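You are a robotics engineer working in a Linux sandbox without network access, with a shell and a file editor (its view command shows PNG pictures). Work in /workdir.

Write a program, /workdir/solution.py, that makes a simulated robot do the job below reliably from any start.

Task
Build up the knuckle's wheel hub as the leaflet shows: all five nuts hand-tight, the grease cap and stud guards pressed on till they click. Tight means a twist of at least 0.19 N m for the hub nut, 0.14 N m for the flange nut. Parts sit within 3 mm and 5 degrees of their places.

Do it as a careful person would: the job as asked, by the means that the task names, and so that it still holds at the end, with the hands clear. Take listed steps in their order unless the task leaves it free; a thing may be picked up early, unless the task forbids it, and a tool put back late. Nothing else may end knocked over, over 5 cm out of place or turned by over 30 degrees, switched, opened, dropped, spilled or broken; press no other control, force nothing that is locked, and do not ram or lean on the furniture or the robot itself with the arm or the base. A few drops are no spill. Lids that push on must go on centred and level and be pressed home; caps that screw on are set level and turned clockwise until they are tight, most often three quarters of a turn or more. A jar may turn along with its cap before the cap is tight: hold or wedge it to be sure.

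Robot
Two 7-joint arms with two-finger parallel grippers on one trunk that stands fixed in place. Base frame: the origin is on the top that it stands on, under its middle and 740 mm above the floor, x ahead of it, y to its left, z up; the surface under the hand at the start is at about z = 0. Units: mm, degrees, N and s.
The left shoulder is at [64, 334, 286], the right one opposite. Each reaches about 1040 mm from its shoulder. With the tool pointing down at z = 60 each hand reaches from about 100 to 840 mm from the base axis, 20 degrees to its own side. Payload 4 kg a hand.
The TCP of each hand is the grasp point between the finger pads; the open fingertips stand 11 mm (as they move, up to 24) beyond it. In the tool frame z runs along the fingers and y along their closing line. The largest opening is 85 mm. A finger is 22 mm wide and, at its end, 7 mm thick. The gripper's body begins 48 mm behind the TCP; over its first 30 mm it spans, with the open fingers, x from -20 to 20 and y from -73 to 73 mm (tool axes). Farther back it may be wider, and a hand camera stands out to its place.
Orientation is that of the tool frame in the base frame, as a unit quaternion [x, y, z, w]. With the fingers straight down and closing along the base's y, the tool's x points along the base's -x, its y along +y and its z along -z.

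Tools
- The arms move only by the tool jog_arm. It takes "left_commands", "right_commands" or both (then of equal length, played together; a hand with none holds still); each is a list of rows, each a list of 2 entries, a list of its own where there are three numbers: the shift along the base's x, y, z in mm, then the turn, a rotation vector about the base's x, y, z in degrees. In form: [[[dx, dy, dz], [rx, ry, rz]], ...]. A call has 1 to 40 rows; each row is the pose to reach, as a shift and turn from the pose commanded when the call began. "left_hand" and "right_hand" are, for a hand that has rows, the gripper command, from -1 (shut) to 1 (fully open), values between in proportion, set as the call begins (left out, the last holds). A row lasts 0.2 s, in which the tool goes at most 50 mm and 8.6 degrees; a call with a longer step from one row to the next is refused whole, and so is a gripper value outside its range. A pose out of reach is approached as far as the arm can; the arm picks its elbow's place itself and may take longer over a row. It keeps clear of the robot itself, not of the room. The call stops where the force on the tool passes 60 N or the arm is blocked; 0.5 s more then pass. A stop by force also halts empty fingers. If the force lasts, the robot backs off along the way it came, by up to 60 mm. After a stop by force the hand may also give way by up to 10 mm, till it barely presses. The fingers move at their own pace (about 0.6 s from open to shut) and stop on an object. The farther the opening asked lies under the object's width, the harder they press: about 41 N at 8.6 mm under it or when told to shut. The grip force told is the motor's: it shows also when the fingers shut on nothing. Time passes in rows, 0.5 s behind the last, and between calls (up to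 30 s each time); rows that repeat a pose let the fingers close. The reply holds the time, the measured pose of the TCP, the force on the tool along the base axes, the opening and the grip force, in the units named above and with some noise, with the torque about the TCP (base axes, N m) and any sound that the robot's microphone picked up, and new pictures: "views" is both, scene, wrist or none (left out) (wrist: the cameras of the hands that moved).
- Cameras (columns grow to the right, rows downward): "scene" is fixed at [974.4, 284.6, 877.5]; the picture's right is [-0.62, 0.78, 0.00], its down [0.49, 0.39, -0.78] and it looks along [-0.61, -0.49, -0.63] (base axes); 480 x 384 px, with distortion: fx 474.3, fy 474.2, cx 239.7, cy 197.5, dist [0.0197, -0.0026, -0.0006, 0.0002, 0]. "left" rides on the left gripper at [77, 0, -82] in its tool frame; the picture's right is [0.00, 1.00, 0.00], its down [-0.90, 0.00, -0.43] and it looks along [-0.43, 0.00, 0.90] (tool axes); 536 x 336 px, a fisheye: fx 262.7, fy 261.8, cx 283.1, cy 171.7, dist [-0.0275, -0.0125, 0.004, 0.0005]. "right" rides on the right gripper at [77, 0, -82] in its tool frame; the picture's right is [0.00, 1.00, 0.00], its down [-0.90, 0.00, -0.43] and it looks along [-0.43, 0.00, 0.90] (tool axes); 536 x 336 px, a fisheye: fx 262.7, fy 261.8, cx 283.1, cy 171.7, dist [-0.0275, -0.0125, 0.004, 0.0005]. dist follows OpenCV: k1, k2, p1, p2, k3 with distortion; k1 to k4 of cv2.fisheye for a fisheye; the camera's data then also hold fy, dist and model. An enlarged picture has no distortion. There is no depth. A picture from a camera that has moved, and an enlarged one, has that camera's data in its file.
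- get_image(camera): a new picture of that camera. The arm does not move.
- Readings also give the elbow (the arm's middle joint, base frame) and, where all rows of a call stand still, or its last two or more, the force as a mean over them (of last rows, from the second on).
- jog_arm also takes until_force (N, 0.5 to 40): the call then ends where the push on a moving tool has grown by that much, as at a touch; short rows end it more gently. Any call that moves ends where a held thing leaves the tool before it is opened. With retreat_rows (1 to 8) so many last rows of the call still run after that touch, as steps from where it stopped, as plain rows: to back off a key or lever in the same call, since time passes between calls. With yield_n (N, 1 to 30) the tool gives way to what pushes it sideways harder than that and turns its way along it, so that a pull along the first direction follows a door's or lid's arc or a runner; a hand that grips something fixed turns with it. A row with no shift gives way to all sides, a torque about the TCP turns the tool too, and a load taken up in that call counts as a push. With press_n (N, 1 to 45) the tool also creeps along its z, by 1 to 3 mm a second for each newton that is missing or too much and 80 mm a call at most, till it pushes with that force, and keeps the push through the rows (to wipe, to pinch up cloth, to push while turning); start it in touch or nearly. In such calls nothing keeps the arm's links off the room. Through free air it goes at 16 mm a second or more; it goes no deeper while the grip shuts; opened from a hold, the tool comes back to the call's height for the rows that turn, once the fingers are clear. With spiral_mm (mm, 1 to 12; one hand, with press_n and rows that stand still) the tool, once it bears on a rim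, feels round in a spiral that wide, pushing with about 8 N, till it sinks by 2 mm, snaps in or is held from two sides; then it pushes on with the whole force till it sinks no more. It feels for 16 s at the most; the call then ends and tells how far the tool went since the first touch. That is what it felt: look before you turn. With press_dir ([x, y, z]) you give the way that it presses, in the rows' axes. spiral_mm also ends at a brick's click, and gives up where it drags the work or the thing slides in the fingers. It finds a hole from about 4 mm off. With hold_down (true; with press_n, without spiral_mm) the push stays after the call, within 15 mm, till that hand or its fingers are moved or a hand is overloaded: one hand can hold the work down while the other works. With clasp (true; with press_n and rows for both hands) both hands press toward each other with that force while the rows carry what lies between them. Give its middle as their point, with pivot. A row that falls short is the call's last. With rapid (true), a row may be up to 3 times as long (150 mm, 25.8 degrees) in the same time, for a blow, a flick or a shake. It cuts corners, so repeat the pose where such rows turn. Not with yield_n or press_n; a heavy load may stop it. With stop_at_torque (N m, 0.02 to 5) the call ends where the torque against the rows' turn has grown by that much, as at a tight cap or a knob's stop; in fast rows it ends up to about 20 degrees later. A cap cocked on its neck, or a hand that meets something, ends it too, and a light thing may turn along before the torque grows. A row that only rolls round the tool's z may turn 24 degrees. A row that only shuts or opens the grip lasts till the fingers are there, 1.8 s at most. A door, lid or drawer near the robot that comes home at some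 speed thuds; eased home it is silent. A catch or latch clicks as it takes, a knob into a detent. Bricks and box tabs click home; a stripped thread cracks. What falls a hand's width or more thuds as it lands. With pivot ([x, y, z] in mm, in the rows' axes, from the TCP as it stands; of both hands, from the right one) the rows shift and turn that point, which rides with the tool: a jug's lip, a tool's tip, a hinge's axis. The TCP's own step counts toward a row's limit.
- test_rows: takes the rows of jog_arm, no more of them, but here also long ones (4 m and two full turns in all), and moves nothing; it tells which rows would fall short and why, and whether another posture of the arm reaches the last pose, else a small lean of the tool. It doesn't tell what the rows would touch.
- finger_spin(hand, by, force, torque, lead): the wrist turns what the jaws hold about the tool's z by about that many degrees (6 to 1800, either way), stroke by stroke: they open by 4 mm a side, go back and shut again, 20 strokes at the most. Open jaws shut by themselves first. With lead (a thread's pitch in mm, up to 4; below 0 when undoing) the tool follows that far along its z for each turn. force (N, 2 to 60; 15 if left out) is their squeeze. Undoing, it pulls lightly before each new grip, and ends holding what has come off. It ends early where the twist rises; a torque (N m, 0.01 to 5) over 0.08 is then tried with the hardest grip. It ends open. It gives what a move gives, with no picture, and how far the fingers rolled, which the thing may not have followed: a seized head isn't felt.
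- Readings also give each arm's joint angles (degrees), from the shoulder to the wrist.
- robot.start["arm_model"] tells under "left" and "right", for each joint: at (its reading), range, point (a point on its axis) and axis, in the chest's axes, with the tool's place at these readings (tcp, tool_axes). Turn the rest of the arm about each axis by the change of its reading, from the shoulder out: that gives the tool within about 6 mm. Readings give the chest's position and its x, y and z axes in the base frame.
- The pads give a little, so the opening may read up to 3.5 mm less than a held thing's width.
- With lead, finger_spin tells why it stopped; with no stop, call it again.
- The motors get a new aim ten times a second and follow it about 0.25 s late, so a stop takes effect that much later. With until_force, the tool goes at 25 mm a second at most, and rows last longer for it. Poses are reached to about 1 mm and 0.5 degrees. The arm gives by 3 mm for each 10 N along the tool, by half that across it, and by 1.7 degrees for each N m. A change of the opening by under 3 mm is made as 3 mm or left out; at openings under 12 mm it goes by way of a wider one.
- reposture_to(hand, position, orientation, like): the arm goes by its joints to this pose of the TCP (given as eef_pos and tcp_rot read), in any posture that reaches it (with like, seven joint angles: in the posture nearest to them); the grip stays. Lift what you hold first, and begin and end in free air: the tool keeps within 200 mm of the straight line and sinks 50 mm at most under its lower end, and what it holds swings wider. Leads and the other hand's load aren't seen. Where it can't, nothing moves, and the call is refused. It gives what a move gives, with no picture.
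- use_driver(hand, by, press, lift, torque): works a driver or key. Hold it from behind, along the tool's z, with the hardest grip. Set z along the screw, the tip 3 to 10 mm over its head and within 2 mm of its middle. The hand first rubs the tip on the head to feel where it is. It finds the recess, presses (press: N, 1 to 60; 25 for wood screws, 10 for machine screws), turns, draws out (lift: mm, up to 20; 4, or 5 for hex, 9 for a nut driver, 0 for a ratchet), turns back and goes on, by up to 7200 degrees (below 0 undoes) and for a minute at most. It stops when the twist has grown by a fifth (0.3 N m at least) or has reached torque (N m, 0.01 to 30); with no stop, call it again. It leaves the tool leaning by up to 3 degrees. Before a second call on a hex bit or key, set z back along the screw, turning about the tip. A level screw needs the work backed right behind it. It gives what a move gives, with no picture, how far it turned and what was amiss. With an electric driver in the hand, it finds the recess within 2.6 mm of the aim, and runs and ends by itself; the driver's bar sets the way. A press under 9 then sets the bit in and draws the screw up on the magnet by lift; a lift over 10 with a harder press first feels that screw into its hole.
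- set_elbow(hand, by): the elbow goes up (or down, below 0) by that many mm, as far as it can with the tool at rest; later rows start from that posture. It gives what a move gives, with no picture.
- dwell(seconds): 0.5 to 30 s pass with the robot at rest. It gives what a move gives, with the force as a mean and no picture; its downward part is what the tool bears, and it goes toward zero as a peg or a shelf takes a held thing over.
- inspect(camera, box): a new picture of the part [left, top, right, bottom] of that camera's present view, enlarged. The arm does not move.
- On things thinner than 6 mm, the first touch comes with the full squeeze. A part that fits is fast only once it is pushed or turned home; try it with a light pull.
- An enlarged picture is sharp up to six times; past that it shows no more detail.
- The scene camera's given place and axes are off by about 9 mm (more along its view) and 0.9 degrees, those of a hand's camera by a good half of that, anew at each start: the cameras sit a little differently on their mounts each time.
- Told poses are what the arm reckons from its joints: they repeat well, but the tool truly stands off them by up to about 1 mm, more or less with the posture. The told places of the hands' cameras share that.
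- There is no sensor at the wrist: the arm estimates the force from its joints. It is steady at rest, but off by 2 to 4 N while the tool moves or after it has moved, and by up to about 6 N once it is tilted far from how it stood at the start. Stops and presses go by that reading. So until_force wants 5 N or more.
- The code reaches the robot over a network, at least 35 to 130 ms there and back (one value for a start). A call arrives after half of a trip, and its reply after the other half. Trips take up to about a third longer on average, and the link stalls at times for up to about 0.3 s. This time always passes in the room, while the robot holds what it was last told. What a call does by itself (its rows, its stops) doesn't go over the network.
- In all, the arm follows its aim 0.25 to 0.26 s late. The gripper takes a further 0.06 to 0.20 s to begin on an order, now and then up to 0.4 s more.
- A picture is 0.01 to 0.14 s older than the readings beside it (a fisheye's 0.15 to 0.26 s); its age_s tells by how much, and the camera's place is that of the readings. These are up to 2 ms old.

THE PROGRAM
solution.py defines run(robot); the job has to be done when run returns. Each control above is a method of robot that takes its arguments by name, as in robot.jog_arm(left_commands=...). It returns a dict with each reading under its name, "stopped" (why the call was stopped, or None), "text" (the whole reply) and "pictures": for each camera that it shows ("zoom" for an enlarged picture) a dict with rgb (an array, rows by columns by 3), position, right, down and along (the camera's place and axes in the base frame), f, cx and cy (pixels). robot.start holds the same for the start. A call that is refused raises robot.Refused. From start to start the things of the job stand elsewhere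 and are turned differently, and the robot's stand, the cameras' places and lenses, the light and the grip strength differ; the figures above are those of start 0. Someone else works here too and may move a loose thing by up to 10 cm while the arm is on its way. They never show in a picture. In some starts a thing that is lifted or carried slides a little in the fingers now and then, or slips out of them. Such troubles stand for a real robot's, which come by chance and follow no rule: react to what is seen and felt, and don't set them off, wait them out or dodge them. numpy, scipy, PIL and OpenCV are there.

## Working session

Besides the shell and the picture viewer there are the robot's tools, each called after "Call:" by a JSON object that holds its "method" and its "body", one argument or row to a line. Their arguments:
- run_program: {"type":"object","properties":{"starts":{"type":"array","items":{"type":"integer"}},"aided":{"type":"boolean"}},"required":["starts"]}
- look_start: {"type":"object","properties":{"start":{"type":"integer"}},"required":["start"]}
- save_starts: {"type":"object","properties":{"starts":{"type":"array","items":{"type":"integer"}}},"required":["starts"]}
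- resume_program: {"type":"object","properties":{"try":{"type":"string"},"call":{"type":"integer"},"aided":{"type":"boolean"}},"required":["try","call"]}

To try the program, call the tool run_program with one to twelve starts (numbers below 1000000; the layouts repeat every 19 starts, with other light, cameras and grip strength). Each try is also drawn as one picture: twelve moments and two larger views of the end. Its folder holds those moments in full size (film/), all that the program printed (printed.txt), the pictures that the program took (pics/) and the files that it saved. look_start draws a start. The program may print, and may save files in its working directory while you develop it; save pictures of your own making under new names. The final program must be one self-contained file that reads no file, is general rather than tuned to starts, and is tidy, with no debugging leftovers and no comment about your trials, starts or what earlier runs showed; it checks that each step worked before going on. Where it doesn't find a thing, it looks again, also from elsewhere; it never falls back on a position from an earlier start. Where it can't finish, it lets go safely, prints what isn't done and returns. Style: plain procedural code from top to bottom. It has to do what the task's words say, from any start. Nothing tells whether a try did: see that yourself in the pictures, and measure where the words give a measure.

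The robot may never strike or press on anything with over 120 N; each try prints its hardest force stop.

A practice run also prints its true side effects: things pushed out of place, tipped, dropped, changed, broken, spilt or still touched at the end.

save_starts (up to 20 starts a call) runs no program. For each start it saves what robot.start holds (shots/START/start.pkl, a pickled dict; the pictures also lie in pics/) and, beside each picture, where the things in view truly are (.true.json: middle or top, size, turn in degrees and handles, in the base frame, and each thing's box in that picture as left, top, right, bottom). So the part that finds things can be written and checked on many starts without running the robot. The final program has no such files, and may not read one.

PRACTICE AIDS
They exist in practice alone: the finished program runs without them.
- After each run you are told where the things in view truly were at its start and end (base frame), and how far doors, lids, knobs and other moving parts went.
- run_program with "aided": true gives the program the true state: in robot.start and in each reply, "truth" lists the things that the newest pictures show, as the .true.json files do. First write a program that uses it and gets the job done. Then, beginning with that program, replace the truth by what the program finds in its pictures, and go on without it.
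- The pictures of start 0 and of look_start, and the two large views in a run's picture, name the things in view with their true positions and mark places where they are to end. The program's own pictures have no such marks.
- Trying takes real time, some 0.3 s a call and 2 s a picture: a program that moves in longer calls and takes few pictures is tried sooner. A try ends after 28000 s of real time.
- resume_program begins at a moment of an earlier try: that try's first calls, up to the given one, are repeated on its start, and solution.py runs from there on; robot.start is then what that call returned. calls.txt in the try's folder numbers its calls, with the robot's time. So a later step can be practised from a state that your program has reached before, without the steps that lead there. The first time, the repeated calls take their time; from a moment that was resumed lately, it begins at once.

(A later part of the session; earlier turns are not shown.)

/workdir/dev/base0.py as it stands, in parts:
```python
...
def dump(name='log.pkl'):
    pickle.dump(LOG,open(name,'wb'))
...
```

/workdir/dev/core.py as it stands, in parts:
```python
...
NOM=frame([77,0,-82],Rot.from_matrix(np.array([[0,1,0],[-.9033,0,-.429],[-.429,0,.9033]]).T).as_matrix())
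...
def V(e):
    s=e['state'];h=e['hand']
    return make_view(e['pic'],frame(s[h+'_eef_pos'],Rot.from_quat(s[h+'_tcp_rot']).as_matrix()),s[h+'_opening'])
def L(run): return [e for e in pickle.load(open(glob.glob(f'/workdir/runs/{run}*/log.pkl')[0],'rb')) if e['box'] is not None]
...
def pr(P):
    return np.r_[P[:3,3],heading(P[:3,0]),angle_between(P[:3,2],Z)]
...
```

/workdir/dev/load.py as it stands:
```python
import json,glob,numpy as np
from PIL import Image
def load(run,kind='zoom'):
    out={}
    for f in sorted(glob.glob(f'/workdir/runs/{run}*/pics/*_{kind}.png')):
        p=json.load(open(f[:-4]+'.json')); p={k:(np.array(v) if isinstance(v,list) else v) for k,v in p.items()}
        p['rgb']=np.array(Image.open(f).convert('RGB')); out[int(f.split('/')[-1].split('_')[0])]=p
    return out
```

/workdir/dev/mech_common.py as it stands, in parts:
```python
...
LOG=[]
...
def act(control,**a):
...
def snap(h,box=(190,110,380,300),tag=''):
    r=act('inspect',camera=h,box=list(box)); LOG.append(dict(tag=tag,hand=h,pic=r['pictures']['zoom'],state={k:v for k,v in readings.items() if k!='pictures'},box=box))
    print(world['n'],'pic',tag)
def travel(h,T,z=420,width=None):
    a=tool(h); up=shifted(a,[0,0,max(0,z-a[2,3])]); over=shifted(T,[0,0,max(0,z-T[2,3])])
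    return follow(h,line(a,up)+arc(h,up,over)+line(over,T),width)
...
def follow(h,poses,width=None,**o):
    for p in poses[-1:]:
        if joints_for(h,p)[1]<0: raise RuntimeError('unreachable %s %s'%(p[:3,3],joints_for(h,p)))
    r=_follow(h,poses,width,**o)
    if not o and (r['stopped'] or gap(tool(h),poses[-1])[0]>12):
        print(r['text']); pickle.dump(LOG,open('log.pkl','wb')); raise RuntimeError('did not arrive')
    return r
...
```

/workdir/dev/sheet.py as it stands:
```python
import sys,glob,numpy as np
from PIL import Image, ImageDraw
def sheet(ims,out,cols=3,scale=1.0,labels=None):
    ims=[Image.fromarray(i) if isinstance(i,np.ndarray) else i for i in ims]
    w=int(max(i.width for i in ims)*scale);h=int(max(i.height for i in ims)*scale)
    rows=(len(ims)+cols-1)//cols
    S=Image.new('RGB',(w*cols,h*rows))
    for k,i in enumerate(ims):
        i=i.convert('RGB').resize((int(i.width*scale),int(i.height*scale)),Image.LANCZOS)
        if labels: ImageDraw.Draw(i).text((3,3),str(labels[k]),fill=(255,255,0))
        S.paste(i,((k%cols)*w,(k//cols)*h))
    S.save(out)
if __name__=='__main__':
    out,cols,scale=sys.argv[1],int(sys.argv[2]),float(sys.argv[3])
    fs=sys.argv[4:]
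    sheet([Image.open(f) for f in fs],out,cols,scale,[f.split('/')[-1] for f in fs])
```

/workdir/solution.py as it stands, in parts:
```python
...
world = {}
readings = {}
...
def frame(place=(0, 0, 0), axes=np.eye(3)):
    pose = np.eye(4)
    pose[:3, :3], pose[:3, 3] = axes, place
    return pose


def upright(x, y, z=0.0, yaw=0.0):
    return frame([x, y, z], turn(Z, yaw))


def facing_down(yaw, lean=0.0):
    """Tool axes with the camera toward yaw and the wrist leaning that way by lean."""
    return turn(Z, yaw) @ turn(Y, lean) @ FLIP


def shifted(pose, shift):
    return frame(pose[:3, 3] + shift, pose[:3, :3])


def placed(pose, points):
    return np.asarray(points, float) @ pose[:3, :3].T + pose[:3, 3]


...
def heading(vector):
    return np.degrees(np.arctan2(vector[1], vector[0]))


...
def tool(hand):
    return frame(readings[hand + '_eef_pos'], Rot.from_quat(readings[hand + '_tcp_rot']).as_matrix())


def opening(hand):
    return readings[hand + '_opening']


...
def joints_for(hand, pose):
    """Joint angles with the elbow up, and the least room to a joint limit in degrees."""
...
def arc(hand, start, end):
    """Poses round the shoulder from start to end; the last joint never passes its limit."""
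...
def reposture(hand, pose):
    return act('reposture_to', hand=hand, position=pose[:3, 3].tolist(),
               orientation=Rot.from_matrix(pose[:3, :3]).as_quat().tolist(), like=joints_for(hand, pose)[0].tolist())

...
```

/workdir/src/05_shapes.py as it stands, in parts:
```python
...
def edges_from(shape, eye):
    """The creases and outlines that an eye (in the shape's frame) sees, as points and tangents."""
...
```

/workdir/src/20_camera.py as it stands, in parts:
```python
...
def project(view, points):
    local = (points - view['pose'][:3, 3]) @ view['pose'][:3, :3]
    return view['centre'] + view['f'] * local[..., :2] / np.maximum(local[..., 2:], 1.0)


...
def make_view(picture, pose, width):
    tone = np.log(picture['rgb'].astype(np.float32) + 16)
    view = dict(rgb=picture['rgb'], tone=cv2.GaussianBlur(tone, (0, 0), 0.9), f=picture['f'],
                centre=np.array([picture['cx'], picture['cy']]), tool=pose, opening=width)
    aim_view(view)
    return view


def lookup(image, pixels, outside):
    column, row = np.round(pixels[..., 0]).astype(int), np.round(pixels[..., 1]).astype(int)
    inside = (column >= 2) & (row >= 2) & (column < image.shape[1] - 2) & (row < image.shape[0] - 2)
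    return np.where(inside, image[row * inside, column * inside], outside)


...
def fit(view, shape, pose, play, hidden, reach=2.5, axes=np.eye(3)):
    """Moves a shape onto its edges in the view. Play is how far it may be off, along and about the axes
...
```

View /workdir/v/a.png

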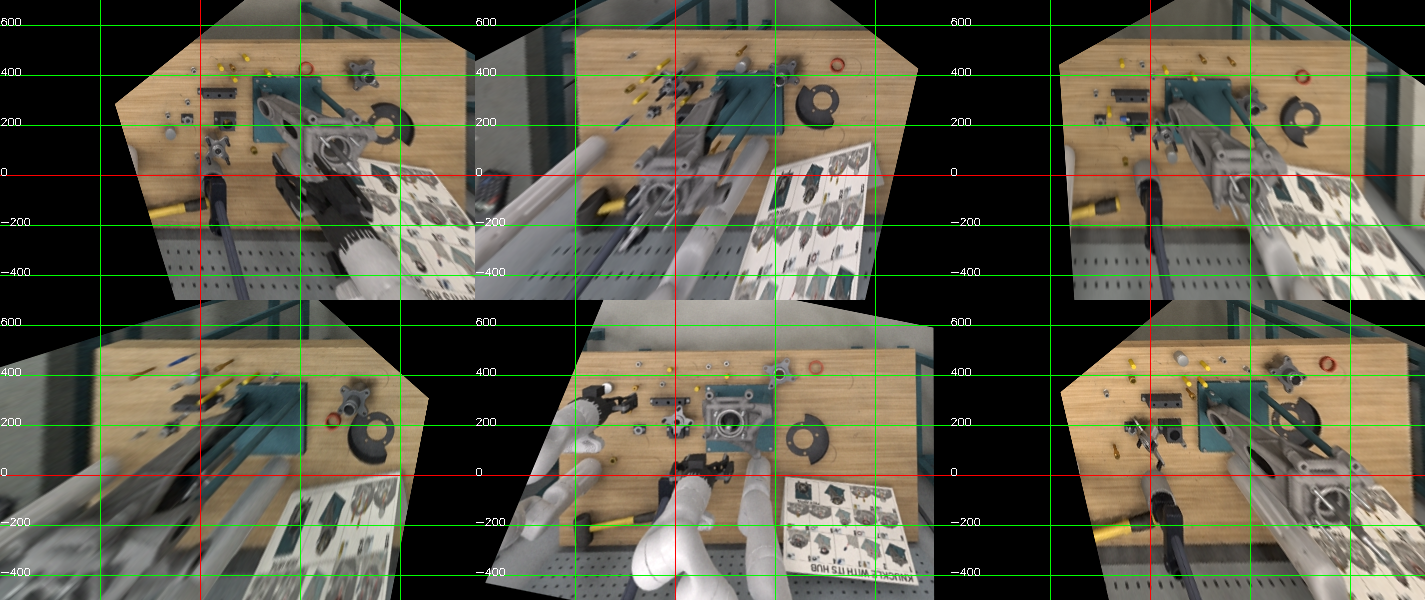

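```bash
cd /workdir; cat >> src/20_camera.py <<'E'


def grain(view):
    """The direction of the picture's edges as a double angle, as long as the edge is strong (1 at most)."""
    if 'grain' not in view:
        dx, dy = (cv2.Sobel(view['tone'], cv2.CV_32F, *order, scale=1 / 8) for order in ((1, 0), (0, 1)))
        energy = cv2.GaussianBlur(np.dstack([(dx * dx - dy * dy).sum(2), (2 * dx * dy).sum(2)]), (0, 0), 0.8)
        size = np.linalg.norm(energy, axis=2) + 1e-9
        view['grain'] = (energy[..., 0] + 1j * energy[..., 1]) / size * np.clip((np.sqrt(size) - 0.01) / 0.04, 0, 1)
    return view['grain']


def sweep(view, shape, pose, shifts, hidden, keep=40):
    """Tries a pose at many shifts; gives the best shifts and how well the edges agree there."""
    middle = shifted(pose, shifts.mean(0))
    points, tangents = edges_from(shape, placed(np.linalg.inv(middle), view['pose'][:3, 3]))
    chosen = np.random.default_rng(0).permutation(len(points))[:96]
    points, tangents = placed(pose, points[chosen]), tangents[chosen] @ pose[:3, :3].T
    along = project(view, points + shifts.mean(0) + tangents) - project(view, points + shifts.mean(0))
    wanted = -np.exp(-2j * np.arctan2(along[:, 1], along[:, 0]))
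    field = np.where(hidden, np.nan, grain(view))
    total = np.zeros(len(shifts))
    for first in range(0, len(points), 16):
        found = lookup(field, project(view, points[first:first + 16] + shifts[:, None]), np.nan)
        agree = np.maximum((found * wanted[first:first + 16]).real, 0) ** 2 / (np.abs(found) + 1e-6)
        total += np.nan_to_num(agree, nan=0.25).sum(1)
        best = np.argsort(-total)[:max(keep, len(total) // 4)]
        shifts, total = shifts[best], total[best]
    return shifts[:keep], total[:keep] / len(points)


def grid(centre, half, step):
    span = np.arange(-(half // step), half // step + 1) * step
    return np.stack(np.meshgrid(centre[0] + span, centre[1] + span, [0.0]), -1).reshape(-1, 3)


def camera_pose(aim, distance, axes, ray=(-0.3, 0.0, 0.954)):
    """The tool's pose from which the camera sees a point at that distance, along that ray of the tool."""
    return frame(aim - axes @ (world['mount'][:3, 3] + distance * np.array(ray)), axes)


def box_round(points, pose, least=30):
    """The part of the fisheye picture that holds the points."""
    lens = world['lens']
    local = placed(np.linalg.inv(pose @ world['mount']), points)
    off = np.hypot(local[:, 0], local[:, 1]) + 1e-9
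    angle = np.arctan2(off, local[:, 2])
    bent = angle * np.polyval([*lens['dist'][::-1], 1], angle ** 2)
    pixels = [lens['cx'], lens['cy']] + local[:, :2] * (bent / off)[:, None] * [lens['f'], lens['fy']]
    size = np.array(lens['rgb'].shape[1::-1])
    low, high = np.clip(pixels.min(0), 0, size), np.clip(pixels.max(0), 0, size)
    half = np.maximum((high - low) / 2, least)
    centre = np.clip((low + high) / 2, half, size - half)
    return [int(v) for v in (*(centre - half), *(centre + half))]


def look(points=None, box=None):
    """An enlarged picture of the right hand's camera that holds the points."""
    reply = act('inspect', camera='right', box=box or box_round(np.asarray(points), tool('right')))
    return make_view(reply['pictures']['zoom'], tool('right'), opening('right'))
E
cat > src/30_knuckle.py <<'E'


# ---------------------------------------------------------------- finding the knuckle, and the camera's true mount

def spot_knuckle(view):
    """The pose of the knuckle by its spindle and studs, or None."""
    camera = view['pose']
    below = camera[:3, 3] + camera[:3, :3] @ [*((268 - view['centre']) / view['f']), 1] * (camera[2, 3] - 260)
    guesses = []
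    for yaw in range(-12, 13, 3):
        shifts, scores = sweep(view, SHAPES['spindle'], upright(0, 0, 0, yaw), grid(below, 130, 1.2), view['fingers'])
        guesses += [(scores[k], upright(*shifts[k], yaw)) for k in (0, 5)]
    fits = [fit(view, SHAPES['spindle'], pose, [4, 4, 6, 1, 1, 2], view['fingers'])
            for _, pose in sorted(guesses, key=lambda guess: -guess[0])[:5]]
    pose, agreement = max(fits, key=lambda result: result[1])
    return pose if agreement > 0.4 else None


def solve_mount(sightings, knuckle):
    """The camera's mount and the knuckle's pose that explain all sightings (tool pose, knuckle in the camera)."""
    def guess(x):
        return (world['mount'] @ frame(x[:3], Rot.from_rotvec(x[3:6], degrees=True).as_matrix()),
                upright(knuckle[0, 3] + x[6], knuckle[1, 3] + x[7], x[8], heading(knuckle[:3, 0]) + x[9]))

    def misses(x):
        mount, pose = guess(x)
        errors = [np.linalg.inv(pose) @ hand @ mount @ seen for hand, seen in sightings]
        return np.concatenate([np.r_[(placed(e, 260 * Z) - 260 * Z) / [0.4, 0.4, 0.6],
                                     Rot.from_matrix(e[:3, :3]).as_rotvec(degrees=True) / [0.2, 0.2, 0.1]]
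                               for e in errors] + [x / [6, 6, 6, 1, 1, 1, 20, 20, 0.3, 3]])

    return guess(least_squares(misses, np.zeros(10), loss='soft_l1').x)
E
cat > dev/t3.py <<'E'
import time
_look=look
def look_(points=None,box=None,tag=''):
    v=LOOK(points,box); LOG.append(dict(tag=tag,hand='right',pic=readings['pictures']['zoom'],state={k:x for k,x in readings.items() if k!='pictures'},box=1)); return v
def run(robot):
    t0=time.time()
    world['robot']=robot; readings.update(robot.start); h='right'
    world['lens']=robot.start['pictures']['right']
    world['mount']=frame([77,0,-82],Rot.from_matrix(np.array([[0,1,0],[-.9033,0,-.429],[-.429,0,.9033]]).T).as_matrix())
    reposture('left',frame([220,540,400],facing_down(55)))
    reposture(h,frame([310,-255,470],facing_down(0)))
    follow(h,[tool(h)]); v=look_(box=[153,0,413,215],tag='K0'); print('wall',time.time()-t0)
    K=spot_knuckle(v); print('K',K[:3,3],heading(K[:3,0])); print('wall',time.time()-t0)
    S=[(v['tool'],np.linalg.inv(v['pose'])@K)]
    c=placed(K,260*Z)
    for yaw,lean,dist,ray in [(-100,0,190,(-.3,0,.954)),(-30,0,260,(0,.45,.893)),(0,0,190,(-.33,0,.944)),(0,0,260,(0,-.45,.893)),(60,20,200,(-.3,0,.954)),(140,0,190,(-.3,0,.954))]:
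        T=camera_pose(c,dist,facing_down(yaw,lean),ray); follow(h,arc(h,tool(h),T)+[T]*2)
        v=look_(placed(K,SHAPES['spindle']['hull']*[1.25,1.25,1]),tag='K')
        P=K
        sh,sc=sweep(v,SHAPES['spindle'],K,grid([0,0],16,.6),v['fingers']); P=shifted(K,sh[0])
        P,q=fit(v,SHAPES['spindle'],P,[4,4,6,1,1,1],v['fingers'],3); P,q=fit(v,SHAPES['spindle'],P,[4,4,6,1,1,1],v['fingers'],1); print(P[:3,3],q)
        S.append((v['tool'],np.linalg.inv(v['pose'])@P))
        world['mount'],K=solve_mount(S,K)
    print(world['mount'].round(4).tolist(),K[:3,3],heading(K[:3,0])); LOG[0]['mount']=world['mount']; LOG[0]['K']=K
    print('wall',time.time()-t0)
    for x,y,z,yaw,lean in [(190,-270,400,100,0),(180,-90,400,60,0),(170,130,400,75,0),(410,110,390,52,0),(430,-60,400,35,0),(300,-90,360,80,15),(480,-300,400,5,5),(330,-560,400,-40,0),(400,-640,400,-45,0),(190,-640,400,-70,0)]:
        travel(h,frame([x,y,z],facing_down(yaw,lean)),400); look_(box=[173,0,393,210],tag='S')
    print('wall',time.time()-t0)
    pickle.dump(LOG,open('log.pkl','wb'))
E
(cat src/*.py; echo; echo 'LOOK=look'; cat dev/mech_common.py dev/t3.py) > solution.py
cat > /tmp/a.py <<'E'
exec(open('/workdir/dev/core.py').read())
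world['mount']=NOM
for e in L('008'):
    if e['tag']=='all':
        v=V(e); t=time.time(); P=spot_knuckle(v); print(pr(P),time.time()-t)
c=np.array([315,-300,260])
for yaw,lean,dist,ray in [(-100,0,190,(-.3,0,.954)),(-30,0,260,(0,.45,.893)),(0,0,190,(-.33,0,.944)),(0,0,260,(0,-.45,.893)),(60,20,200,(-.3,0,.954)),(140,0,190,(-.3,0,.954))]:
    T=camera_pose(c,dist,facing_down(yaw,lean),ray); print(T[:3,3],joints_for('right',T))
E
python3 /tmp/a.py
```

```text
[ 322.65 -306.54   -6.51   -0.56    0.63] 1.0988688468933105
[ 323.13 -295.47   -6.91   -0.35    0.59] 0.9558100700378418
[ 308.74 -290.95   -5.68   -0.63    0.65] 1.0226807594299316
[ 318.47 -280.3   359.26] (array([  10.88,   -6.72,    0.  ,  103.09,   -0.  ,   83.64, -110.88]), np.float64(33.363594490622546))
[ 306.82 -160.18  410.18] (array([ 34.53,  -1.98,   0.  ,  89.53,  -0.  ,  92.45, -64.53]), np.float64(24.551713806985333))
[ 300.7  -300.    357.36] (array([  7.1 ,  -9.58,   0.  , 105.74,  -0.  ,  83.83,  -7.1 ]), np.float64(33.166788327090146))
[ 238.   -417.    410.18] (array([-26.05, -15.85,   0.  , 100.52,  -0.  ,  95.32,  26.05]), np.float64(21.67531409371125))
[ 325.62 -281.61  368.05] (array([23.74,  5.04,  0.  , 93.37, 11.78, 97.78, 36.2 ]), np.float64(19.22070563205277))
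[ 330.32 -312.86  359.26] (array([  3.63,  -5.66,   0.  , 102.18,  -0.  ,  83.48, 136.37]), np.float64(33.51781425389272))
```

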